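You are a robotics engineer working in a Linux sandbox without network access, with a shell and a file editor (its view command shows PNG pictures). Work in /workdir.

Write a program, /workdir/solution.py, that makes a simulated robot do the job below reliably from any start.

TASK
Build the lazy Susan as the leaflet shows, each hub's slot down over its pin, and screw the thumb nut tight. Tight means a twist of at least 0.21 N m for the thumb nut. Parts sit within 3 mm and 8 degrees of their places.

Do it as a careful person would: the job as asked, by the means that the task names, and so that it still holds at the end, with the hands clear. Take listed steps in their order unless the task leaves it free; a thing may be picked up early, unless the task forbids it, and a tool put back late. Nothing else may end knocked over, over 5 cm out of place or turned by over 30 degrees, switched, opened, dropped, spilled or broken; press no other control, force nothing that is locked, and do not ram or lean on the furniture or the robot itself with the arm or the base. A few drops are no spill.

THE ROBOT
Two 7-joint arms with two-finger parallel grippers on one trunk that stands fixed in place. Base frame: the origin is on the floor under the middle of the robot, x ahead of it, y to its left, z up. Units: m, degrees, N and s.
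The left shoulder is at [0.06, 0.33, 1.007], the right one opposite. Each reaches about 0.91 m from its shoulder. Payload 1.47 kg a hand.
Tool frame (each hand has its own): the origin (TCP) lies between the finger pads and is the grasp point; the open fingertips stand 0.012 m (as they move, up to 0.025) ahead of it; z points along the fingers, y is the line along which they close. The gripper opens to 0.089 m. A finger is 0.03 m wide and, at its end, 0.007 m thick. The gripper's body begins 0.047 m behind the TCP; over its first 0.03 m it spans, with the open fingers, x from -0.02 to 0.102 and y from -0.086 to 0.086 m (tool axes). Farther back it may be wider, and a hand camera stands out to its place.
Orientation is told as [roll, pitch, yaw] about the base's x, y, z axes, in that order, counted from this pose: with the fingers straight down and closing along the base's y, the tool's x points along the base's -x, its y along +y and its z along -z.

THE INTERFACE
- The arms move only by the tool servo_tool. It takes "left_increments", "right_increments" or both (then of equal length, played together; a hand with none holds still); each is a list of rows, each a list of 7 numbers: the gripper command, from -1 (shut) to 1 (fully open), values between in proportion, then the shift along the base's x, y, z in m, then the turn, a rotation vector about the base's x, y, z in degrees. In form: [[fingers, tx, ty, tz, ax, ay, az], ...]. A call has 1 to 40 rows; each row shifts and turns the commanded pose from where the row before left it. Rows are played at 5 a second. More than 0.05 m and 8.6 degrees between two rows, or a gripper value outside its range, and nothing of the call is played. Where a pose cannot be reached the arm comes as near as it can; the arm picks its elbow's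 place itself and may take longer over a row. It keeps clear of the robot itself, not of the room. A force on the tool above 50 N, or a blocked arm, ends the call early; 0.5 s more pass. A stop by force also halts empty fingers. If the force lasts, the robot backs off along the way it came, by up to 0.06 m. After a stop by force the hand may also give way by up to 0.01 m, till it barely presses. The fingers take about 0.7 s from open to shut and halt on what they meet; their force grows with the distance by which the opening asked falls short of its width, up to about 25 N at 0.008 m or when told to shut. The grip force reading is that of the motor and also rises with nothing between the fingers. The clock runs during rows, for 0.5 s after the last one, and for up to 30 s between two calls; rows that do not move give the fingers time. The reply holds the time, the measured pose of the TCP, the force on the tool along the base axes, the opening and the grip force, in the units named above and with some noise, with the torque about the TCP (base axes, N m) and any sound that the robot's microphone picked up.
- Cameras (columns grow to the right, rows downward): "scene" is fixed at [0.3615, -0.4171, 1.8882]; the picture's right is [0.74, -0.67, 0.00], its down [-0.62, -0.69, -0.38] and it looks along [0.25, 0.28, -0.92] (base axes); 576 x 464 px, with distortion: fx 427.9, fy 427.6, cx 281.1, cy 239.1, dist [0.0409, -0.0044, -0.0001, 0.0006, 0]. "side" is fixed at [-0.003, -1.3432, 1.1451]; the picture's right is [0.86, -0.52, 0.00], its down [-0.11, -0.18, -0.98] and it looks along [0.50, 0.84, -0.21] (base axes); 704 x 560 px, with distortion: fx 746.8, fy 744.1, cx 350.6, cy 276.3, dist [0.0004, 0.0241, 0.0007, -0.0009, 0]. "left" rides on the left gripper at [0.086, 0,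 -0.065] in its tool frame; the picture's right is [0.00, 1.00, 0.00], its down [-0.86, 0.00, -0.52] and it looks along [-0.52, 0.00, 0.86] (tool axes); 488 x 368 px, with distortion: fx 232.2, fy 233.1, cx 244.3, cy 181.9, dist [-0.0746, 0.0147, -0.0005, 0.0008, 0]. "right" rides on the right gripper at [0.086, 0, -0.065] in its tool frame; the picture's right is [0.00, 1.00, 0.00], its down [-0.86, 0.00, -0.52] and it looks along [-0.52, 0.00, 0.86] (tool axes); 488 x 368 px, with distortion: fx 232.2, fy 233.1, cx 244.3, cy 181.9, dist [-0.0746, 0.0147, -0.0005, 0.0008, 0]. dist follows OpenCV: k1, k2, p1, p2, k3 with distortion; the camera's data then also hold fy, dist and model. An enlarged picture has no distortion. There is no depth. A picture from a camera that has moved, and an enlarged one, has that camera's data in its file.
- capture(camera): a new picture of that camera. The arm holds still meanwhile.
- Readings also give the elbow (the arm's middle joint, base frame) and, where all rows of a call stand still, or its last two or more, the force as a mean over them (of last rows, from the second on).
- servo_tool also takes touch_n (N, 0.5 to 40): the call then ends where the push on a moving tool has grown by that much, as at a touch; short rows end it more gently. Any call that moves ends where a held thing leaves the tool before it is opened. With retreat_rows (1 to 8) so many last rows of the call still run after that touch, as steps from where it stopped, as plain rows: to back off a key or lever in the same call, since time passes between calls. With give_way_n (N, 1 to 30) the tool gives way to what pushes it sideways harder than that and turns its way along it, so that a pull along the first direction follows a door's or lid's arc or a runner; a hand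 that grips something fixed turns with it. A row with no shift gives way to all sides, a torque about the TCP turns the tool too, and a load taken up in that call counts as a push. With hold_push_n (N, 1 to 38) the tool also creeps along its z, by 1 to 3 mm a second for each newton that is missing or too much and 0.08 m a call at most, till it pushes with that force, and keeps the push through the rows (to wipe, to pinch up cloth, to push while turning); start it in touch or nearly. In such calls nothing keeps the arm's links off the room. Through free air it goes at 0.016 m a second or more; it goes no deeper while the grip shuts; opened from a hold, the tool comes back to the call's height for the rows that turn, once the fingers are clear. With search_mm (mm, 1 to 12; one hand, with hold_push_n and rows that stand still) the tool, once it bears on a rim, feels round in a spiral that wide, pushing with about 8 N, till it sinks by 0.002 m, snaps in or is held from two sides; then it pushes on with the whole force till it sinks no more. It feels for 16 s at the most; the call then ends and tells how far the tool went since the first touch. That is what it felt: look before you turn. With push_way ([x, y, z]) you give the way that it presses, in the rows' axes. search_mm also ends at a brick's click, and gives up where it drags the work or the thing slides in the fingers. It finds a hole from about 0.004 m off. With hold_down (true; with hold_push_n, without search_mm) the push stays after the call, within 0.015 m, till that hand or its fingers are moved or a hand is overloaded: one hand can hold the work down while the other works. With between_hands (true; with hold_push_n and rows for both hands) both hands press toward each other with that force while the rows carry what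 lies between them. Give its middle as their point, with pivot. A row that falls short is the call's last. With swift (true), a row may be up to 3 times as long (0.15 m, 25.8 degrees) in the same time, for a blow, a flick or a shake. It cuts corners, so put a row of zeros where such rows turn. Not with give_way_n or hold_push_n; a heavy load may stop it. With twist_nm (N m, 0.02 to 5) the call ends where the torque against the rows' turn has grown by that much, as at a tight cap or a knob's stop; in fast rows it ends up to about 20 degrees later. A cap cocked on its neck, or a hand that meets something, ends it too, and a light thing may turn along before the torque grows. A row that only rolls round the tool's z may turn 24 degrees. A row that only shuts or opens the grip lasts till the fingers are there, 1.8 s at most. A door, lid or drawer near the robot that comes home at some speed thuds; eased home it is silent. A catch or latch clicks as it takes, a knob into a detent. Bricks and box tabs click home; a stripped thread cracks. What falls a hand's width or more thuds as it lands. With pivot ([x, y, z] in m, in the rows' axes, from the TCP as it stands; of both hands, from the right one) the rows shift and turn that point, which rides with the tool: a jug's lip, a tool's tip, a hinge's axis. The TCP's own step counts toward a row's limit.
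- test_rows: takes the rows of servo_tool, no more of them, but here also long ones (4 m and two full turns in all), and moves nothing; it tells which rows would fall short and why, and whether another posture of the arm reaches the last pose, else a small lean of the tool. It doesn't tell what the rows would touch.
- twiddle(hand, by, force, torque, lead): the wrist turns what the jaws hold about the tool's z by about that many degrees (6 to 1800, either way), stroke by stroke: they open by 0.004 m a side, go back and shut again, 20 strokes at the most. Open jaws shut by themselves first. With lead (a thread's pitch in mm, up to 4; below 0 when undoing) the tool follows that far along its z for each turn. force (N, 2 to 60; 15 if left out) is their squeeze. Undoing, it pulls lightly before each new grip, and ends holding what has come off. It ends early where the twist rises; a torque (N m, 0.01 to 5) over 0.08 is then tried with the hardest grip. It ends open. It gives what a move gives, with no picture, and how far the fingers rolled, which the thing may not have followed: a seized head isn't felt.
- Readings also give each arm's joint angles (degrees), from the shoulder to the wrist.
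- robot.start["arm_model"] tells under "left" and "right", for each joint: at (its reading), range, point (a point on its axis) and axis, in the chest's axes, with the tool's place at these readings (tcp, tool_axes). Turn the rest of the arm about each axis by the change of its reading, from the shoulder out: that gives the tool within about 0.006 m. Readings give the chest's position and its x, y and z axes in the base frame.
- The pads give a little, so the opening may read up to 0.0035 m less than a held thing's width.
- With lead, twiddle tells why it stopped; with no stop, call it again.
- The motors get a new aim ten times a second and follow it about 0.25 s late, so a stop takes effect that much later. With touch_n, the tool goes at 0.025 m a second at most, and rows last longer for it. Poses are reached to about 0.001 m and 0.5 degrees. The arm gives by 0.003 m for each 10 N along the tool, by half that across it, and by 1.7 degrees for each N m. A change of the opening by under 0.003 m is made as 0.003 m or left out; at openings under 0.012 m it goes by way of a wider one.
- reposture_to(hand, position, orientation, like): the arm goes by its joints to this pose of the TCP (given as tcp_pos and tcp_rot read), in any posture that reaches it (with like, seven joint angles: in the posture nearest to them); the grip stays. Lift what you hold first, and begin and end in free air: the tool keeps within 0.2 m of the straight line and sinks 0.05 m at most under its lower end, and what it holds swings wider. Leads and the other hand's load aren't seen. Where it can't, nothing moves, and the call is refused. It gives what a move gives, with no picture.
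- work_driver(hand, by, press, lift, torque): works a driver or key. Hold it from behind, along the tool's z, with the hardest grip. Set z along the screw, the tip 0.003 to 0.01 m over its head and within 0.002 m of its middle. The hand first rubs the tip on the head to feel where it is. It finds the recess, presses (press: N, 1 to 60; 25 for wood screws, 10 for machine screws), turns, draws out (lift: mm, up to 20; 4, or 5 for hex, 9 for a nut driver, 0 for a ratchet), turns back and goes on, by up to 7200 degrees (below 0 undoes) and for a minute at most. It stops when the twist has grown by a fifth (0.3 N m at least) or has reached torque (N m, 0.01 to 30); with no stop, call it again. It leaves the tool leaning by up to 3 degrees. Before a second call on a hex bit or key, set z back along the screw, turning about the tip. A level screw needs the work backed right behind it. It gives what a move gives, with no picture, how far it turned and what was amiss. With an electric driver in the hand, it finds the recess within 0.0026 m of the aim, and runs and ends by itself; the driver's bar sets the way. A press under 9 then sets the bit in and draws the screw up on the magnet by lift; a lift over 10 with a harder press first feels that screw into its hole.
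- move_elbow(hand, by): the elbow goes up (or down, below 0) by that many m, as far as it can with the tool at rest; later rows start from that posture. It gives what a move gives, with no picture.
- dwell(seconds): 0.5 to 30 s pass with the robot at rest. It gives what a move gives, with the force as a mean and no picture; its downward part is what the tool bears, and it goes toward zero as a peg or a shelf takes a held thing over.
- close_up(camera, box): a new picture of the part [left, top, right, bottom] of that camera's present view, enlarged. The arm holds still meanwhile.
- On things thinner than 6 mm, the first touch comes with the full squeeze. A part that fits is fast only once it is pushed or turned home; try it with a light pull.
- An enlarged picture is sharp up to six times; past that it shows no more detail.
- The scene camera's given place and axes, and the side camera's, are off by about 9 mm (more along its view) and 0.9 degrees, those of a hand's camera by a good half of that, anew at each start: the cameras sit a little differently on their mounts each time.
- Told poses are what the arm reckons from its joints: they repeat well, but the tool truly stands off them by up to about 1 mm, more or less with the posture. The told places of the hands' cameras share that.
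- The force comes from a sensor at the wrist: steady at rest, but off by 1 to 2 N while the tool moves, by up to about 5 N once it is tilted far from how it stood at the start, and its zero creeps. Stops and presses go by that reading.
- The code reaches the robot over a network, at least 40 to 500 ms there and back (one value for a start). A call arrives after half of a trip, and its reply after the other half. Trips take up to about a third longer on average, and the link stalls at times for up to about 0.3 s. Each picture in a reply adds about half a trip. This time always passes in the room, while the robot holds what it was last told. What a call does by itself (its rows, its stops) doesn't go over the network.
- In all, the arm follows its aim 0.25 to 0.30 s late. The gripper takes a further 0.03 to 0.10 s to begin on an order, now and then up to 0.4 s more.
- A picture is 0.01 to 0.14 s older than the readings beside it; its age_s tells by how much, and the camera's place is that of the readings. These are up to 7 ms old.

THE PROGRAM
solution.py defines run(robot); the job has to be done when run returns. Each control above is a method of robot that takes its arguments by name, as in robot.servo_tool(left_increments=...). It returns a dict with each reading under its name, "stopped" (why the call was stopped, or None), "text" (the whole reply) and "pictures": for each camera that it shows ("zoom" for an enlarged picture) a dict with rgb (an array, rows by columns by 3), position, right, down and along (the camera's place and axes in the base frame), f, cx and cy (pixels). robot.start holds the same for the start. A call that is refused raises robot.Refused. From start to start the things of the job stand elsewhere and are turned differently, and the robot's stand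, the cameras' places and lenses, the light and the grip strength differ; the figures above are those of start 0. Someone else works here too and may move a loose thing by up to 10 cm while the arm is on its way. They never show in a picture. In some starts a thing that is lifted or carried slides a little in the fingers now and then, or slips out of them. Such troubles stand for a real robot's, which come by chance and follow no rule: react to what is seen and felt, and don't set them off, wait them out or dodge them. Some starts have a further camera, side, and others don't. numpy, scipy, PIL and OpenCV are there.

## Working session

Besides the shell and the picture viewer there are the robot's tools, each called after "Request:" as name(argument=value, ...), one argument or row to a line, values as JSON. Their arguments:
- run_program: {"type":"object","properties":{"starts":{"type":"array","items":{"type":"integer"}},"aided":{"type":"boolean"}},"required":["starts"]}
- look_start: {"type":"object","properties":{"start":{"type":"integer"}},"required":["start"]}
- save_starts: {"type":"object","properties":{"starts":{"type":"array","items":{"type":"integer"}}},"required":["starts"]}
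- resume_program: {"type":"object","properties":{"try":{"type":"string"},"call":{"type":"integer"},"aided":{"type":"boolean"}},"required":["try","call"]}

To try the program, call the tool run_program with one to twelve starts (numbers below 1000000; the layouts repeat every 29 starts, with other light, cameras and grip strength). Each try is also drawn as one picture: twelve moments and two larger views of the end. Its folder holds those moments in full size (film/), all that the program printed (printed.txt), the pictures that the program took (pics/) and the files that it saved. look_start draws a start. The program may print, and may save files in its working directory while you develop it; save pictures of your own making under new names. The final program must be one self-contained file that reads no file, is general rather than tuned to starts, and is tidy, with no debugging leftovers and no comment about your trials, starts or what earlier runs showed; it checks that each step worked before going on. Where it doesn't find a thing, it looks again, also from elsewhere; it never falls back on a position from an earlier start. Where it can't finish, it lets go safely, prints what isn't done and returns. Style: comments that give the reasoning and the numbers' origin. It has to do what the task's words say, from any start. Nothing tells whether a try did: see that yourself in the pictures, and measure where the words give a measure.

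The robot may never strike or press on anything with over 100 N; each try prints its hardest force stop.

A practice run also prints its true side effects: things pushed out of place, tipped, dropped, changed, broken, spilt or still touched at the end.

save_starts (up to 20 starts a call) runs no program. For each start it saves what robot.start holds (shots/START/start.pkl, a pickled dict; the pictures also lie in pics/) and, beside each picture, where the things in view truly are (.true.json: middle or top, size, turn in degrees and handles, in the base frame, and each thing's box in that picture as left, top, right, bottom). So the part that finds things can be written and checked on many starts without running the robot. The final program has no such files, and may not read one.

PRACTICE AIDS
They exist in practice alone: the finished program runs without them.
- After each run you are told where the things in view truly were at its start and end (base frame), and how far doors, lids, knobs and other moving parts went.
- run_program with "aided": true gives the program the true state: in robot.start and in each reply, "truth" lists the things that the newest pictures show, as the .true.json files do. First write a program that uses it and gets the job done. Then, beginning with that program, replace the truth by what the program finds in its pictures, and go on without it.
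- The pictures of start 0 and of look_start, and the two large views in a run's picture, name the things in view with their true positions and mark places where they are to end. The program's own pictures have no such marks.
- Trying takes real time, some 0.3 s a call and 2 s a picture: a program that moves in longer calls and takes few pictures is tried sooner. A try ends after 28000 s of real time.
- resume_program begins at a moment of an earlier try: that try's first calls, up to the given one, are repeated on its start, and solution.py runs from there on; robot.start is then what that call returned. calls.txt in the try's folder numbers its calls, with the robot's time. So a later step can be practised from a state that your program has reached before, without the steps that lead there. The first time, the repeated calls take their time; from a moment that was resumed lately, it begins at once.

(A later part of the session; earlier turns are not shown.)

```bash
cd /workdir && cat src/40_hand.py src/45_bench.py
```

```text
# ---------------------------------------------------------------- arms and hands

class Unfinished(Exception):
    """The job cannot go on; the text tells why."""


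class Mishap(Exception):
    """A step went wrong in a way that a new attempt may mend."""


class Slipped(Mishap):
    def __init__(self, kind, place):
        super().__init__(f"the {kind} slipped out of the fingers")
        self.place = place


class Arm:
    """An arm's kinematics, to tell which poses it reaches and in which posture."""

    def __init__(self, start, side):
        model, chest = start["arm_model"][side], np.array(start["chest position"])
        self.readings, self.limits = np.array(model["at"]), np.array(model["range"])
        self.points, self.directions = np.array(model["point"]) + chest, np.array(model["axis"])
        self.tcp, self.axes = np.array(model["tcp"]) + chest, np.array(model["tool_axes"]).T
        self.shoulder = self.points[0]

    def solve(self, tcp, axes, seed):
        """Joint angles near seed that reach a pose (damped Newton steps), or None."""
        joints = np.array(seed, float)
        for _ in range(60):
            turn, shift, points, directions = np.eye(3), np.zeros(3), [], []
            for point, direction, change in zip(self.points, self.directions, joints - self.readings):
                points.append(turn @ point + shift)
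                directions.append(turn @ direction)
                own = about(direction, change)
                turn, shift = turn @ own, shift + turn @ (point - own @ point)
            here = turn @ self.tcp + shift
            error = np.r_[tcp - here, 0.3 * np.radians(turn_of(axes @ (turn @ self.axes).T))]
            if np.linalg.norm(error) < 3e-4:
                return joints
            slopes = np.r_[np.cross(directions, here - points).T, 0.3 * np.transpose(directions)]
            step = np.degrees(slopes.T @ np.linalg.solve(slopes @ slopes.T + 1e-4 * np.eye(6), error))
            joints = np.clip(joints + step * min(1, 20 / np.abs(step).max()), *(self.limits + [2, -2]).T)
        return None

    def follow(self, joints, poses):
        """The joint angles after rows through poses: the arm, too, takes the least steps of its joints."""
        for pose in poses:
            if joints is not None:
                joints = self.solve(*pose, joints)
        return joints


def line(start, end, point=ORIGIN, step=0.04, turn=8.0):
    """Poses (tcp, axes), one a row, that lead a point of the tool straight from one pose to another."""
    (a, a_axes), (b, b_axes) = start, end
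    whole = turn_of(b_axes @ a_axes.T)
    a, b = a + a_axes @ point, b + b_axes @ point
    n = int(max(np.linalg.norm(b - a) / step, np.linalg.norm(whole) / turn)) + 1
    turned = [rotation(np.radians(whole) * (i + 1) / n) @ a_axes for i in range(n)]
    return [(a + (b - a) * (i + 1) / n - axes @ point, axes) for i, axes in enumerate(turned)]


# What a hand holds: its place and axes in the tool frame, and the opening that it was taken with.
Load = namedtuple("Load", "kind place axes width")

# The robot's [roll, pitch, yaw] count from these tool axes.
FINGERS_DOWN = np.diag([-1.0, 1.0, -1.0])

# Elbow up and the wrist bent forward: from here the arm reaches both the table and the pole's top.
ELBOW_UP = (0, 25, 0, 140, 0, -50, 0)


class Hand:
    """One hand. Each move is reckoned from the pose last read, so a stop leaves no error behind."""

    def __init__(self, robot, side):
        self.robot, self.side, self.sign = robot, side, 1 if side == "left" else -1
        self.arm = Arm(robot.start, side)
        self.home = np.array([0.55, 0.38 * self.sign - 0.06, 0.89])
        self.mount = np.zeros(7)
        self.order = FULL_OPENING
        self.load = None
        self.read(robot.start)

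    def read(self, reply):
        self.tcp, self.force, self.moment, self.joints = (
            np.array(reply[f"{self.side}_{name}"]) for name in ("tcp_pos", "ft_force", "moment", "joint angles"))
        self.axes = Rotation.from_euler("xyz", reply[f"{self.side}_tcp_rot"], degrees=True).as_matrix() @ FINGERS_DOWN
        self.opening, self.stopped = reply[f"{self.side}_opening"], reply.get("stopped")
        if self.load and self.opening < self.load.width - 0.004:
            load, self.load = self.load, None
            raise Slipped(load.kind, self.at(load.place))

    @property
    def pose(self):
        return self.tcp, self.axes

    @property
    def astray(self):
        """Far from ELBOW_UP. Rows that pass near a straight wrist swing the elbow out, and may flip the wrist."""
        return abs(self.joints[2]) > 40 or abs(self.joints[4]) > 90 or self.joints[5] > 20

    def at(self, point):
        """Where a point of the tool frame is."""
        return self.tcp + self.axes @ point

    def facing(self, place):
        """The azimuth from the shoulder to a place: the way of pointing that suits the arm best."""
        return azimuth(place - self.arm.shoulder)

    def reaches(self, tcp, axes, seed=ELBOW_UP):
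        """With the elbow bent by 50 degrees, there are some 2 cm to spare."""
        joints = self.arm.solve(tcp, axes, seed)
        return joints is not None and joints[3] > 50

    def play(self, poses, settle=2, **options):
        """Pass through poses, then stand for some rows: the arm runs 0.3 s late and pictures need it at rest."""
        fingers = min(2 * self.order / FULL_OPENING - 1, 1)
        rows = [[fingers, *(b - a), *turn_of(b_axes @ a_axes.T)] for (a, a_axes), (b, b_axes) in zip([self.pose] + poses, poses)]
        rows += [[fingers, 0, 0, 0, 0, 0, 0]] * settle
        for first in range(0, len(rows), 40):
            self.read(self.robot.servo_tool(**{self.side + "_increments": np.array(rows[first:first + 40]).tolist()}, **options))
            if self.stopped:
                break

    def is_at(self, tcp, axes):
        return np.linalg.norm(self.tcp - tcp) < 0.004 and np.linalg.norm(turn_of(axes @ self.axes.T)) < 2

    def go(self, place, axes=None, point=ORIGIN, step=0.04):
        """Bring a point of the tool straight to a place, through free air."""
        axes = self.axes if axes is None else axes
        goal = place - axes @ point, axes
        for _ in range(3):
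            self.play(line(self.pose, goal, point, step))
            if not self.stopped and np.linalg.norm(self.tcp - goal[0]) > 0.002:
                self.play([], 2)    # near a straight wrist the arm runs later still
            if self.stopped:
                raise Mishap(f"the {self.side} arm was stopped: {self.stopped}")
            if self.is_at(*goal):
                return
            self.lift_elbow()
        raise Mishap(f"the {self.side} arm does not reach {np.round(goal[0], 2)}")

    def shift(self, by, step=0.04):
        self.go(self.tcp + by, step=step)

    def aim(self, place, axes=None, point=ORIGIN):
        """Like go, but as exactly as the motors' 1 mm steps allow."""
        axes = self.axes if axes is None else axes
        for _ in range(3):
            self.go(place, axes, point, 0.01)
            if np.abs(self.at(point) - place).max() < 0.0006:
                break

    def feel(self, place, force, point=ORIGIN, step=0.003):
        """Bring a point towards a place till the tool is pushed back by force; tell how far it fell short."""
        way = unit(place - self.at(point))
        self.play(line(self.pose, (place - self.axes @ point, self.axes), step=step), touch_n=force)
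        return (place - self.at(point)) @ way

    def lift_elbow(self):
        self.read(self.robot.move_elbow(hand=self.side, by=0.3))

    def reposture(self, tcp, axes, seed):
        joints = self.arm.solve(tcp, axes, seed)
        if joints is None:
            raise Mishap(f"the {self.side} arm does not reach {np.round(tcp, 2)}")
        angles = Rotation.from_matrix(axes @ FINGERS_DOWN).as_euler("xyz", degrees=True)
        try:
            self.read(self.robot.reposture_to(hand=self.side, position=tcp.tolist(), orientation=angles.tolist(), like=joints.tolist()))
        except self.robot.Refused as refusal:
            raise Mishap(refusal) from refusal

    def set_fingers(self, opening):
        self.order = opening
        self.play([], 3)

    def grasp(self, kind, place, axes, width):
        """Shut on a thing with this place, axes and width. The pads centre it, and give by up to 3.5 mm."""
        self.set_fingers(0)
        if not width - 0.0036 < self.opening < width + 0.002:
            self.set_fingers(width + 0.016)
            raise Mishap(f"the fingers did not shut on the {kind}")
        self.load = Load(kind, self.axes.T @ (place - self.tcp) * [1, 0, 1], self.axes.T @ axes, self.opening)

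    def release(self, room=0.016):
        width, self.load = self.load.width, None
        self.set_fingers(width + room)

    def held(self):
        """Place and axes of what the hand holds."""
        return self.at(self.load.place), self.axes @ self.load.axes

    def saw_held(self, place, axes):
        self.load = self.load._replace(place=self.axes.T @ (place - self.tcp), axes=self.axes.T @ axes)

    def picture(self, place, half):
        if place is None:
            return self.robot.capture(camera=self.side)["pictures"][self.side]
        camera = self.robot.start["pictures"][self.side]
        size = np.array(camera["rgb"].shape[1::-1])
        q = CAMERA_AXES @ (self.axes.T @ (place - self.tcp) - CAMERA_AT - self.mount[:3])
        reach = size * min(half * camera["f"] / q[2] / size[1], 0.45)
        middle = np.clip(camera["f"] * q[:2] / q[2] + [camera["cx"], camera["cy"]], reach, size - reach)
        return self.robot.close_up(camera=self.side, box=np.r_[middle - reach, middle + reach].tolist())["pictures"]["zoom"]

    def look(self, place=None, half=None):
        """The camera's whole picture, or an enlarged one that shows half (m) above and below a place.
        A picture is older than the camera's place that comes with it, so the arm must have been at rest."""
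        for creep in (0.0015, 0.0004, 0.0004, 0.0004):
            before, view = self.tcp, View(self.picture(place, half), self.opening, self.mount)
            self.tcp, self.axes = view.tcp, view.tool_axes
            if np.linalg.norm(self.tcp - before) < creep:
                break
        return view


# ---------------------------------------------------------------- what lies where, and ways round it

# A box with half sizes (x, y) about its centre, turned by yaw and padded by radius, between two heights.
# A round one may be hollow within a smaller radius.
Block = namedtuple("Block", "centre yaw half radius low high hollow", defaults=[-1])

SMALL_PARTS = ("pin", *COLOUR)
TABLE_TOP = Block(ORIGIN, 0, (2, 2), 0, 0, TABLE)
LEAFLET = Block(np.array([1.15, 0.25, 0]), 0, (0.2, 0.3), 0, 0, 1.02)


def drum(centre, radius, low, high):
    return Block(centre, 0, (0, 0), radius, low, high)


def block_of(thing):
    """The room that a loose thing takes up, with the rest that a pin or the pole lies on."""
    if thing.kind == "pin":
        return Block(thing.place, thing.yaw, (PIN_HALF, 0.015), 0, TABLE, thing.place[2] + 0.004)
    if thing.kind == "pole":
        return Block(thing.place, thing.yaw, (0.125, 0), 0.016, TABLE, thing.place[2] + POLE_R)
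    radius = TRAY_R if thing.kind == "shelf" else ROUND[thing.kind].radius
    return drum(thing.place, radius, TABLE, thing.place[2] + ROUND[thing.kind].height)


def corners_of(block):
    """Points round a block's top and bottom."""
    rim = arc(1, 0, 24)[0]
    rim = (block.radius * rim + np.sign(rim) * [*block.half, 0]) @ yawed(block.yaw).T
    return np.vstack([rim + at_height(block.centre, z) for z in (block.low, block.high)])


def hand_shape(opening, load=None):
    """Points of the gripper and of a large load, in the tool frame and some 25 mm apart at most."""
    tip, w = fingertip(opening), opening / 2
    back = [(0, 0), (0.0074, 0), (0.0074, -0.01), (0.0125, -0.0185), (0.016, -0.038), (0.03, -0.052), (0.045, -0.066)]
    points = [[[x, side * (w + y), tip + z] for x in (-PAD_HALF, 0, PAD_HALF) for side in (1, -1) for y, z in back]]
    for box in BODY_BOXES:
        steps = [np.linspace(low, high, int((high - low) / 0.03) + 2) for low, high in box]
        points.append(np.stack(np.meshgrid(*steps), -1).reshape(-1, 3))
    if load and load.kind == "shelf":
        tray = join(arc(TRAY_R, TRAY_HEIGHT, 36), *[arc(r, 0, round(280 * r)) for r in np.linspace(0.025, TRAY_R, 5)])
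        points.append(placed(tray, load.place, load.axes)[0])
    elif load and load.kind == "pole":
        points.append(placed(segment(-TANG_LENGTH * UP, (POLE_LENGTH + STUD_LENGTH) * UP, 20), load.place, load.axes)[0])
    return np.vstack(points)


def beside(block, points):
    """How far points lie outside a block on the map."""
    out = np.abs((points - block.centre) @ yawed(block.yaw))[..., :2] - block.half
    from_box = np.linalg.norm(np.maximum(out, 0), axis=-1) + np.minimum(out.max(-1), 0)
    return np.maximum(from_box - block.radius, block.hollow - from_box)


def clearance(shape, poses, blocks):
    """For each pose, how far a shape stays from the nearest block."""
    points = np.array([tcp + shape @ axes.T for tcp, axes in poses])
    z = points[..., 2]
    return np.min([np.max([beside(b, points), b.low - z, z - b.high], 0).min(1) for b in blocks], 0)


class Bench:
    """The map of the table. Things may be moved unseen, so it only tells where to look first."""

    def __init__(self):
        self.things = []                # loose parts
        self.rests, self.stack = [], []  # blocks: empty rests, and what has been built
        self.socket, self.yaw = None, 0.0
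        self.top = None                 # the middle of the pole's top face

    def base_blocks(self):
        if self.socket is None:
            return []
        board = Block(self.socket, self.yaw, (BASE_HALF, BASE_HALF), 0.003, TABLE, BASE_TOP)
        return [board, drum(self.socket, SOCKET_R, TABLE, SOCKET_TOP), *[b._replace(centre=self.socket) for b in self.stack]]

    def blocks(self):
        return [LEAFLET, *self.base_blocks(), *self.rests, *map(block_of, self.things)]

    def blocks_round(self, thing):
        """What the fingers have to keep clear of in taking a thing. Of a tray that it lies in, only
        the rim and the boss count, and nothing else that it lies on."""
        blocks = []
        for b in [LEAFLET, *self.base_blocks(), *self.rests, *[block_of(t) for t in self.things if t is not thing]]:
            if beside(b, thing.place) > 0.005 or b.low > thing.place[2] + 0.002:
                blocks.append(b)
            elif b.radius == TRAY_R:
                blocks += [b._replace(hollow=TRAY_R - 0.006), b._replace(radius=ROUND["shelf"].radius)]
        return blocks

    def floors(self):
        """The board and the trays, on which a part may come down, as blocks that end at their floors."""
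        return self.base_blocks()[:1] + [b._replace(high=b.low + TRAY_FLOOR) for b in self.blocks() if b.radius == TRAY_R]

    def floor_under(self, place):
        return max([TABLE] + [f.high for f in self.floors() if beside(f, place) < 0 and f.high < place[2] + 0.002])

    @property
    def has_shelf(self):
        return any(block.radius == TRAY_R for block in self.stack)

    def over_pole(self, place):
        return self.top is not None and apart(place, self.top) < 0.02

    def free_place(self, near):
        """A place on the table, near a given one, with room for a small part and the fingers."""
        places = near + np.mgrid[-0.05:0.11:0.02, -0.16:0.17:0.02, 0:1].reshape(3, -1).T
        room = np.min([beside(block, places) for block in self.blocks()], 0)
        return places[np.argmax(np.minimum(room, 0.06) - 0.05 * np.linalg.norm(places - near, axis=1))]

    def enter(self, found):
        """Add sightings, each in place of the worse and older ones at its place."""
        kept = []
        for thing in sorted(found, key=lambda t: -t.score) + self.things:
            large = thing.kind in ("shelf", "pole")
            if all(apart(thing.place, t.place) > (0.15 if large and t.kind == thing.kind else 0.03) for t in kept):
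                kept.append(thing)
        self.things = kept

    def prune(self, wanted):
        """A sighting is false or stale once there are as many newer and better ones as such parts are loose."""
        self.things = [t for i, t in enumerate(self.things)
                       if sum(s.kind == t.kind and s.score >= t.score for s in self.things[:i]) < wanted.count(t.kind)]

    def see_base(self, view):
        """From afar it is found only to 5 mm, so what is known stays unless it has clearly moved."""
        found = spot(view, "base")
        if found and (self.socket is None or apart(found[0].place, self.socket) > 0.008):
            self.socket, self.yaw = found[0].place, found[0].yaw
            if self.top is not None:
                self.top = at_height(self.socket, self.top[2])
        return bool(found)

    def update(self, view, kinds, sought=None):
        """Enter the things of these kinds that a picture shows on the table, and return them. The base and
        the shelves are masked first, since their edges and bosses resemble the smaller parts; on them,
        only the sought kind is looked for."""
        raised = [t for floor in self.floors() if sought in SMALL_PARTS for t in spot(view, sought, floor.high)
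                  if beside(floor, t.place) < 0.01 and apart(t.place, floor.centre) > 0.03]
        for block in self.base_blocks():
            view.hide(corners_of(block))
        shelves = spot(view, "shelf") if "shelf" in kinds else []
        self.enter(shelves)
        for shelf in self.all("shelf"):
            view.hide(corners_of(block_of(shelf)))
        others = raised + [t for kind in kinds - {"shelf"} for t in spot(view, kind)]
        self.enter(others)
        return [t for t in self.things if any(t is s for s in shelves + others)]

    def all(self, kind):
        return [t for t in self.things if t.kind == kind]

    def forget(self, thing):
        self.things = [t for t in self.things if t is not thing]

    def route(self, hand, goal):
        """Poses that lead a hand to a goal pose 2 cm clear of everything: straight, or by up to two corners."""
        shape, blocks = hand_shape(max(hand.opening, hand.order), hand.load), self.blocks() + [TABLE_TOP]
        ends = [hand.pose, goal]

        def room(poses):
            # Near the shoulder and high up, the upper arm stands upright and the elbow may swing anywhere.
            out = np.array([tcp for tcp, _ in poses]) - hand.arm.shoulder
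            return np.minimum(clearance(shape, poses, blocks), np.hypot(out[:, 0], out[:, 1]) - 0.8 * out[:, 2] - 0.555)

        def slack(a, b):
            poses = line(a, b, step=0.015)
            # Near either end no more room is asked for than there is.
            asked = [min(0.02, *[there - 0.002 + 0.2 * np.linalg.norm(tcp - end[0]) for end, there in zip(ends, at_ends)])
                     for tcp, _ in poses]
            return (room(poses) - asked).min()

        def corners(tcp, axes):
            highest = max(hand.tcp[2], goal[0][2]) + 0.015
            places = [at_height(tcp - back * heading(azimuth(axes[:, 2])), z) for back in (0, 0.06, 0.12)
                      for z in (tcp[2], tcp[2] + 0.03, tcp[2] + 0.07, highest)]
            if self.socket is not None:
                places += [at_height(self.socket + r * heading(hand.sign * a), z) for r in (0.2, 0.3)
                           for a in (75, 100, 135, 170) for z in (0.88, highest)]
            return [(place, axes) for place in places]

        def length(pair):
            places = np.array([hand.tcp, pair[0][1][0], pair[1][1][0], goal[0]])
            legs = np.linalg.norm(np.diff(places, axis=0), axis=1)
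            return legs.sum() + 0.03 * (legs > 0.001).sum()

        at_ends = room(ends)
        firsts = [(slack(hand.pose, corner), corner) for corner in corners(*hand.pose)]
        lasts = [(slack(corner, goal), corner) for corner in corners(*goal)]
        best, way = -0.008, None
        for (first, a), (last, b) in sorted(product(firsts, lasts), key=length):
            if min(first, last) > best and (worst := min(first, last, slack(a, b))) > best:
                best, way = worst, [a, b, goal]
                if best >= 0:
                    break
        if way is None:
            raise Mishap(f"no free way for the {hand.side} hand")
        return way
```

```bash
cd /workdir && sed -n 1,400p src/50_job.py
```

```text
# ---------------------------------------------------------------- the job

# The tool's axes in the pole's frame, and where the pole's axis passes between the pads.
POLE_GRIP, POLE_IN_TOOL = tool(68, 90), np.array([0, 0, 0.018])
MIDDLE = np.array([0.75, -0.06, TABLE])   # of the room that the work takes up
TIGHT = 0.21        # N m, from the task
WRIST_LEVEL = 18    # with the right hand's fingers down, its last joint reads 0 at this azimuth of the camera


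class Job:
    def __init__(self, robot):
        self.left, self.right = self.hands = Hand(robot, "left"), Hand(robot, "right")
        self.bench = Bench()
        self.wanted = ["pole", "plate", "nut"] + ["pin", "hub", "ring", "shelf", "collar"] * 2
        # A step that went wrong goes on from what these tell.
        self.attempts = 0
        self.worker = self.right    # the hand that fetched the step's part
        self.taken = None           # that part, and the pose that it was taken in
        self.awkward = None         # where the usual grip failed
        self.lost_at = MIDDLE       # where a part last slipped
        self.on_pole = False        # whether the part has left the fingers on the pole
        self.pin_depth = None       # how deep the pin that is being fitted sticks in its hole
        self.pin_yaw = 0.0          # the way that the newest pin lies in its hole
        self.nut_turns = 0.0

    # ------------------------------------------------------------ moving about and looking

    def other(self, hand):
        return self.left if hand is self.right else self.right

    def hand_for(self, place):
        """The hand on that side of the table, with the other one out of its way."""
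        hand = self.left if place[1] > MIDDLE[1] + 0.04 else self.right
        self.park(self.other(hand))
        if hand.astray:
            self.park(hand)
        return hand

    def travel(self, hand, place, axes, point=ORIGIN):
        for corner in self.bench.route(hand, (place - axes @ point, axes)):
            if not hand.is_at(*corner):
                hand.go(*corner)

    def park(self, hand):
        """Out of the other hand's way, before its own shoulder, where there is room to right the arm."""
        if hand.sign * (hand.tcp[1] - hand.home[1]) < -0.02 or hand.tcp[2] < hand.home[2] - 0.02 or hand.astray:
            self.travel(hand, hand.home, tool(0))
        if hand.astray:
            hand.reposture(*hand.pose, ELBOW_UP)

    def overlook(self, hand, place, turn=0, heights=(0.095, 0.15, 0.24)):
        """Bring a camera over a place, from as near to a side and as low as there is room for."""
        floor = at_height(place, self.bench.floor_under(place))
        sides = hand.facing(place) + np.array(sorted(range(-40, 41, 20), key=lambda side: abs(side - turn)))
        poses = [(floor + up * UP - 0.085 * heading(side), tool(side)) for up in heights for side in sides]
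        room = clearance(hand_shape(hand.order), poses, self.bench.blocks())
        for i in np.argsort(-np.minimum(room, 0.015), kind="stable"):
            if room[i] > 0.005 and hand.reaches(*poses[i]):
                return self.travel(hand, *poses[i])
        raise Mishap(f"no room to look at {np.round(place, 2)}")

    @property
    def side(self):
        """Each attempt looks from another side."""
        return (0, -20, 20, -40, 40)[self.attempts % 5]

    def scan(self, hand, sought=None):
        seen = self.bench.update(hand.look(), set(self.wanted), sought)
        self.bench.prune(self.wanted)
        return seen

    def survey(self):
        """Two pictures of each half of the table, with the fingers shut so that they hide little."""
        for hand, outer, inner in ((self.left, 0.38, 0.14), (self.right, -0.50, -0.26)):
            hand.reposture(np.array([0.52, outer, 0.89]), tool(0, 56), ELBOW_UP)
            hand.set_fingers(0)
            self.scan(hand)
            hand.go(np.array([0.52, inner, 0.89]), tool(-10 * hand.sign, 56))
            view = hand.look()
            self.bench.see_base(view)
            self.bench.update(view, set(self.wanted))
        self.bench.prune(self.wanted)

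    def search(self, kind, found):
        """Look at one part of the table and of the trays after another, from where a thing was lost
        outward, till found() is true."""
        places = [np.array([x, y, TABLE]) for x in (0.6, 0.8) for y in (-0.52, -0.3, -0.1, 0.12, 0.36)]
        places += [at_height(f.centre + 0.07 * heading(a), f.high) for f in self.bench.floors() if f.low > TABLE for a in (120, -120)]
        for place in [self.lost_at] + sorted(places, key=lambda p: apart(p, self.lost_at)):
            if found():
                return
            hand = self.hand_for(place)
            hand.order = 0
            with suppress(Mishap):
                self.overlook(hand, place, self.side, (0.15, 0.2, 0.26))
                self.scan(hand, kind)

    def find_base(self):
        """The base is loose, so after a mishap it may be elsewhere, with the pole if that stands in it."""
        for hand in self.hands:
            self.park(self.other(hand))
            hand.order = 0
            self.travel(hand, np.array([0.52, MIDDLE[1] + 0.2 * hand.sign, 0.89]), tool(self.side / 2 - 20 * hand.sign, 56))
            if self.bench.see_base(hand.look()):
                return
        if self.bench.socket is None:
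            raise Mishap("the base is not to be seen")

    def overreach(self, socket):
        """How far a place of the base lies outside the zone in which both arms can do their work at the pole."""
        return max(apart(socket, self.left.arm.shoulder) - 0.866, apart(socket, self.right.arm.shoulder) - 0.79, abs(socket[1] + 0.1) - 0.06)

    def draw_base_near(self):
        """Slide a base that has been pushed out of that zone back by its socket, no farther than needed."""
        bench, start = self.bench, self.bench.socket
        board = np.mgrid[-1:1:12j, -1:1:12j, 0:1].reshape(3, -1).T * BASE_HALF + (BASE_TOP - SOCKET_TOP - 0.005) * UP
        blocks = [*bench.rests, *map(block_of, bench.things)]

        def cost(goal):
            room = clearance(board, [(place, yawed(bench.yaw)) for place in np.linspace(start, goal, 5)[1:]], blocks).min()
            return apart(start, goal) - 10 * min(room, 0.008)

        goal = min((p for p in start + np.mgrid[-0.15:0.16:0.01, -0.15:0.16:0.01, 0:1].reshape(3, -1).T if self.overreach(p) < -0.01), key=cost)
        hand = self.left if start[1] > 0 else self.right
        self.park(self.other(hand))
        # The pads take the socket's upper 15 mm, with their middles at its widest.
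        point = low_corner(2 * SOCKET_R) + tool(0).T @ [-0.008, 0, 0.015]
        hand.order = 2 * SOCKET_R + 0.03
        self.travel(hand, start + 0.02 * UP - 0.05 * heading(hand.facing(start)), tool(hand.facing(start)), point)
        socket, bench.yaw, share = locate_base(hand.look(), start, bench.yaw)
        if share < 0.6 or hand.feel(socket, 4, point, 0.005) > 0.003:
            hand.shift(0.03 * UP)
            raise Mishap("the base is not where it was seen")
        hand.grasp("base", socket, np.eye(3), 2 * SOCKET_R)
        short = hand.feel(goal, 15, point, 0.005)
        hand.release(0.03)
        bench.socket = at_height(hand.at(point), SOCKET_TOP)
        self.leave(hand)
        bench.socket, bench.yaw, _ = locate_base(hand.look(), bench.socket, bench.yaw)
        self.park(hand)
        if short > 0.01:
            raise Mishap("the base does not slide")

    def calibrate(self, hand):
        """Three pictures of the socket from different sides tell how the hand's camera truly sits."""
        if self.attempts or self.bench.socket is None:
            self.find_base()
        self.park(self.other(hand))
        views = []
        for turn, offset, opening in ((0, (-0.07, 0, 0.04), 0.05), (-14, (-0.06, 0.04, 0.11), FULL_OPENING), (12, (-0.1, -0.04, 0.05), 0.02)):
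            towards = hand.facing(self.bench.socket) + turn
            hand.order = opening
            self.travel(hand, self.bench.socket + yawed(towards) @ np.multiply(offset, [1, hand.sign, 1]), tool(towards))
            views.append(hand.look())
        mount, socket, yaw, share = calibrate_on_base(views, self.bench.socket, self.bench.yaw)
        if share < 0.7:
            raise Mishap("the base is not where it was seen")
        hand.mount, self.bench.socket, self.bench.yaw = mount, socket, yaw

    # ------------------------------------------------------------ fetching

    def choose(self, kind):
        """A thing that has come down on another one goes first, else the one nearest to the pole, since
        the shelves will overhang it. Returns the hand for it, too."""
        bench, count = self.bench, self.wanted.count(kind)
        self.search(kind, lambda: len(bench.all(kind)) >= count)
        likeliest = sorted(bench.all(kind), key=lambda t: -t.score)[:count]
        if not likeliest:
            raise Mishap(f"no {kind} is to be seen")
        thing = min(likeliest, key=lambda t: (-bench.floor_under(t.place), apart(t.place, bench.socket)))
        # A pin is taken along its length, so what counts is the side where the wrist will be.
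        wrist = thing.place - 0.25 * heading(wrap(thing.yaw, 180)) * (kind == "pin" and abs(wrap(thing.yaw, 180)) < 50)
        self.worker = self.hand_for(self.right.home if kind == "pole" else wrist)
        return self.worker, thing

    def confirm(self, hand, thing):
        """Look at a thing from a hand's width away, which also brings the map of its surroundings up to date."""
        hand.order = {"pole": 0, "pin": 0.02}.get(thing.kind, 0.06)
        self.overlook(hand, thing.place, self.side)
        self.bench.forget(thing)
        for seen in self.scan(hand, thing.kind):
            if seen.kind == thing.kind and apart(seen.place, thing.place) < (0.08 if thing.kind == "pole" else 0.04):
                return seen
        raise Mishap(f"the {thing.kind} is not where it was seen")

    def roomiest(self, thing, opening, place, options):
        """Of grips (tool axes, the tool's point that goes to place, cost in degrees), the one that best
        keeps clear of other things, and the room that it has."""
        shape, blocks = hand_shape(opening), self.bench.blocks_round(thing)
        room = np.min([clearance(shape, [(place + up * UP - axes @ point, axes) for axes, point, _ in options], blocks)
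                       for up in (0, 0.015)], 0)
        # Up to 8 mm of room, each mm is worth 10 degrees of a less handy grip.
        best = np.argmax(1e4 * np.minimum(room, 0.008) - [cost for _, _, cost in options])
        return options[best][0], options[best][1], room[best]

    def take(self, hand, thing, place, axes, width, lift):
        hand.grasp(thing.kind, place, axes, width)
        self.bench.forget(thing)
        self.taken, self.awkward = (thing, hand.pose), None
        hand.shift(lift * UP, step=0.012)

    def is_awkward(self, thing):
        return self.awkward is not None and apart(self.awkward, thing.place) < 0.015

    def fetch_round(self, hand, thing):
        """Take a round part by its sides with the pads' low corners, which leaves its bore open to view."""
        kind, part = thing.kind, ROUND[thing.kind]
        thing = self.confirm(hand, thing)
        view = hand.look(thing.place + part.height * UP, 0.04)
        foot, _ = locate_lying(view, kind, thing.place)
        axes, towards = np.eye(3), hand.facing(foot)
        turns = [(turn, abs(turn)) for turn in range(-40, 41, 5)]
        if kind == "hub" and not self.is_awkward(thing):
            slot, score = locate_notch(view, foot)
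            if score < 0.15:
                raise Mishap("the hub's slot is not to be seen")
            axes = yawed(slot)
            # The turn from the slot to the tool is kept at the pole, where the slot must lie along the pin.
            at_pole = hand.facing(self.bench.socket)
            turns = [(wrap(slot + at_pole + there - self.pin_yaw - towards, 180), there) for there in range(-21, 22, 3)]
            turns = [(here, max(abs(here), 2 * abs(there))) for here, there in turns]
        # The part's middle lies 1.5 mm behind the corner, so that the pads take it at its widest.
        point = low_corner(2 * part.radius) - tool(0).T @ [0.0015, 0, part.grip]
        hand.order = 2 * part.radius + 0.016
        grip, _, room = self.roomiest(thing, hand.order, foot, [(tool(towards + turn), point, cost) for turn, cost in turns])
        if kind != "shelf" and (room < 0 or self.is_awkward(thing) or not hand.reaches(foot - grip @ point, grip)):
            self.lay_in_the_open(hand, thing, foot, axes)
            raise Mishap(f"the {kind} lay awkwardly")
        self.awkward = foot
        self.travel(hand, foot + (part.height + 0.018) * UP, grip, point)
        foot, share = locate_lying(hand.look(foot + part.height * UP, 0.04), kind, foot)
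        if share < 0.6:
            raise Mishap(f"the {kind} is not where it was seen")
        hand.go(foot + (part.height + 0.005) * UP, grip, point)
        if hand.feel(foot, 3, point, 0.004) > 0.003:
            hand.shift(0.04 * UP)
            raise Mishap(f"the fingers met something beside the {kind}")
        self.take(hand, thing, foot, axes, 2 * part.radius, 0.045)

    def lay_in_the_open(self, hand, thing, place, axes):
        """Take a small part from above, and lay it where and how the usual grip can take it.
        axes have x along a pin or a hub's slot."""
        is_pin = thing.kind == "pin"
        towards, low = hand.facing(place), place + (-0.004 if is_pin else 0.002) * UP

        def seed(grip):
            return towards, 30, 0, 100, 0, 30, wrap(towards - azimuth(grip[:, 0]))

        # A pin that lies along a wall is taken by its ends.
        ways = [(2 * PIN_R, (0, 180)), (2 * PIN_HALF, (90, 270))] if is_pin else [(2 * ROUND[thing.kind].radius, range(0, 360, 15))]
        for width, turns in ways:
            options = []
            for pitch, turn in product((0, 30, 45), turns):
                grip, corner = axes @ tool(turn, pitch), low_corner(width)
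                if abs(seed(grip)[6]) < 130 and hand.reaches(place + 0.04 * UP - grip @ corner, grip, seed(grip)):
                    options += [(grip, corner * [x, 1, 1], pitch + abs(seed(grip)[6]) / 4 + 20 * abs(x))
                                for x in ([1] if pitch else [0, 0.7, -0.7])]
            if options:
                grip, point, room = self.roomiest(thing, width + 0.013, low, options)
                if room > -0.001:
                    break
        else:
            raise Mishap(f"the fingers cannot get at the {thing.kind}")
        hand.order = width + 0.013
        self.travel(hand, hand.home, hand.axes)
        hand.reposture(hand.home + 0.02 * UP, grip, seed(grip))
        self.travel(hand, low + 0.035 * UP, grip, point)
        hand.feel(low, 3, point)
        self.take(hand, thing, place, axes, width, 0.04)
        goal = self.bench.free_place(at_height(hand.home + [0.06, 0, 0], TABLE + PIN_R * is_pin))
        skew = wrap(azimuth(grip[:, 0]) - azimuth(axes[:, 0]))
        level = yawed(hand.facing(goal) + wrap(skew, 180) - skew)
        self.travel(hand, goal + 0.02 * UP, level @ hand.load.axes.T, hand.load.place)
        hand.feel(goal - 0.015 * UP, 3, hand.load.place)
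        hand.release(0.012)
        self.bench.enter([thing._replace(place=goal, yaw=azimuth(level[:, 0]))])
        hand.shift(0.1 * UP)
        self.travel(hand, hand.home, hand.axes)
        hand.reposture(hand.home, tool(0), ELBOW_UP)

    def put_back(self, hand):
        """Set what the hand holds down where it came from."""
        thing, (tcp, axes) = self.taken
        self.travel(hand, tcp + 0.03 * UP, axes)
        hand.feel(tcp - 0.005 * UP, 3)
        hand.release(0.012)
        hand.shift(0.045 * UP)
        self.bench.enter([thing])

    # ------------------------------------------------------------ the pole

    def fetch_pole(self):
        """Take the pole by its middle from above, with the camera towards its stud."""
        hand, thing = self.choose("pole")
        thing = self.confirm(hand, thing)
        # Tang and stud look much alike from above, so both ways round are fitted in full.
        view = hand.look(thing.place, 0.125)
        middle, yaw, scores = max((locate_lying_pole(view, thing.place, thing.yaw + end, 0.012) for end in (0, 180)),
                                  key=lambda fit: fit[2][1:].sum())
        if scores.min() < 0.3:
            raise Mishap("the pole's ends are not to be told")
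        axes = lying_axes(np.radians(yaw)) @ POLE_GRIP
        hand.order = 0.034
        hand.shift(0.08 * UP)
        hand.reposture(middle + 0.15 * UP, axes, (20, 30, 0, 100, 0, 50, wrap(WRIST_LEVEL - yaw)))
        hand.go(middle - 0.05 * axes[:, 2], axes, POLE_IN_TOOL)
        middle, yaw, scores = locate_lying_pole(hand.look(), middle, yaw, 0.005)
        if scores[:2].min() < 0.3:
            raise Mishap("the pole is not where it was seen")
        lying = lying_axes(np.radians(yaw))
        axes = lying @ POLE_GRIP
        hand.go(middle - 0.03 * axes[:, 2], axes, POLE_IN_TOOL)
        if hand.feel(middle, 4, POLE_IN_TOOL, 0.005) > 0.003:
            hand.shift(-0.05 * axes[:, 2])
            raise Mishap("the fingers met something beside the pole")
        self.take(hand, thing, middle - POLE_LENGTH / 2 * lying[:, 2], lying, 2 * POLE_R, 0.03)
        self.bench.rests.append(Block(middle, yaw, (0.09, 0.016), 0, TABLE, POLE_ON_REST + 0.002))
        return hand, yaw

    def stand_pole(self):
        """The right hand holds the pole over the socket, and the left one looks at both from two sides."""
        if self.attempts:
            self.find_base()
        if self.overreach(self.bench.socket) > 0:
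            self.draw_base_near()
        (hand, yaw), bench = self.fetch_pole(), self.bench
        # The stud is first swung to the left while the pole lies level, the way that the wrist has room for.
        hand.shift(0.17 * UP)
        for turn in [(80 - WRIST_LEVEL - wrap(yaw - WRIST_LEVEL)) / 2] * 2:
            hand.go(hand.tcp, yawed(turn) @ hand.axes)
        grip = yawed(bench.yaw) @ POLE_GRIP
        hand.go(bench.socket + [-0.06, 0, 0.2], grip, POLE_IN_TOOL)
        for height in (0.09, 0.015):
            hand.go(bench.socket + (TANG_LENGTH + height) * UP, grip, hand.load.place)
        stations = [((-0.118, 0.02, 0.018), -28), ((-0.038, 0.125, 0.028), -42)]
        self.left.order = FULL_OPENING
        for _ in range(4):
            views = []
            for offset, towards in stations:
                self.travel(self.left, bench.socket + offset, tool(towards, 64))
                views.append(self.left.look(bench.socket + 0.025 * UP, 0.042))
            stations.reverse()
            shoulder, axes, socket, yaw, share = locate_tang(views, *hand.held(), bench.socket, bench.yaw)
            if share < 0.5:
                raise Mishap("the tang and the socket are not to be seen")
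            # The left camera tells how they lie to each other; the hands' own reckonings differ by up to 2 mm.
            hand.saw_held(shoulder, axes)
            bench.socket, bench.yaw = socket, yaw
            tip = hand.load.place - TANG_LENGTH * hand.load.axes[:, 2]
            hand.aim(socket + 0.003 * UP, yawed(yaw) @ hand.load.axes.T, tip)
            if hand.feel(socket - (TANG_LENGTH + 0.003) * UP, 5, tip, 0.002) < 0.006:
                break
            hand.go(socket + 0.008 * UP, None, tip)
        else:
            raise Mishap("the tang does not enter the socket")
        hand.release(0.03)
        hand.shift(-0.05 * hand.axes[:, 2])
        bench.top = socket + POLE_LENGTH * UP
        bench.stack.append(drum(ORIGIN, 0.012, TABLE, bench.top[2] + STUD_LENGTH))
        self.wanted.remove("pole")
        hand.shift(np.array([-0.05, -0.1, 0.03]))
        hand.reposture(np.array([0.58, socket[1] - 0.2, 0.9]), tool(8), ELBOW_UP)

    # ------------------------------------------------------------ pins

    def fetch_pin(self, hand, thing):
        """Take a pin just behind its middle, which on its rest is between the two cradles."""
        thing = self.confirm(hand, thing)
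        views = [hand.look(thing.place, 0.04)]
        self.overlook(hand, thing.place, wrap(azimuth(hand.axes[:, 2]) - hand.facing(thing.place) + 40, 80))
        views.append(hand.look(thing.place, 0.04))
        middle, axes, share = locate_lying_pin(views, thing.place, hand.facing(thing.place) + wrap(thing.yaw - hand.facing(thing.place), 180))
        if share < 0.5:
            raise Mishap("the pin is not where it was seen")
        # In these axes x runs along the pin and z up.
        along = axes @ pin_axes(0, 0).T
        on_floor = middle[2] - self.bench.floor_under(middle) < 0.008
        point = low_corner(2 * PIN_R) + tool(0).T @ [0.003, 0, 0.0045]
        options = [(along @ about(heading(0), roll) @ tool(0), point, 3 * abs(roll)) for roll in ([0] if on_floor else range(-18, 19, 6))]
        hand.order = 0.017
        grip, _, room = self.roomiest(thing, hand.order, middle, options)
        if room < 0 or self.is_awkward(thing) or not hand.reaches(middle - grip @ point, grip):
            self.lay_in_the_open(hand, thing, middle, along)
            raise Mishap("the pin lay awkwardly")
        self.awkward = middle
        above = unit(np.cross(grip[:, 1], axes[:, 2]))
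        self.travel(hand, middle + 0.02 * above, grip, point)
        middle, seen, share = relocate_pin(hand.look(middle, 0.035), middle, axes)
        if share < 0.5:
            raise Mishap("the pin is not where it was seen")
        hand.aim(middle + 0.012 * above, seen @ axes.T @ grip, point)
        # Beside a pin that lies flat, the pads meet the floor 1.5 mm early.
        if hand.feel(middle, 3, point, 0.002) > 0.002 + 0.0015 * on_floor:
            hand.shift(0.02 * above)
            raise Mishap("the fingers met something beside the pin")
        self.take(hand, thing, middle, seen, 2 * PIN_R, 0.014)
        if not on_floor:
            self.bench.rests.append(block_of(thing))
```

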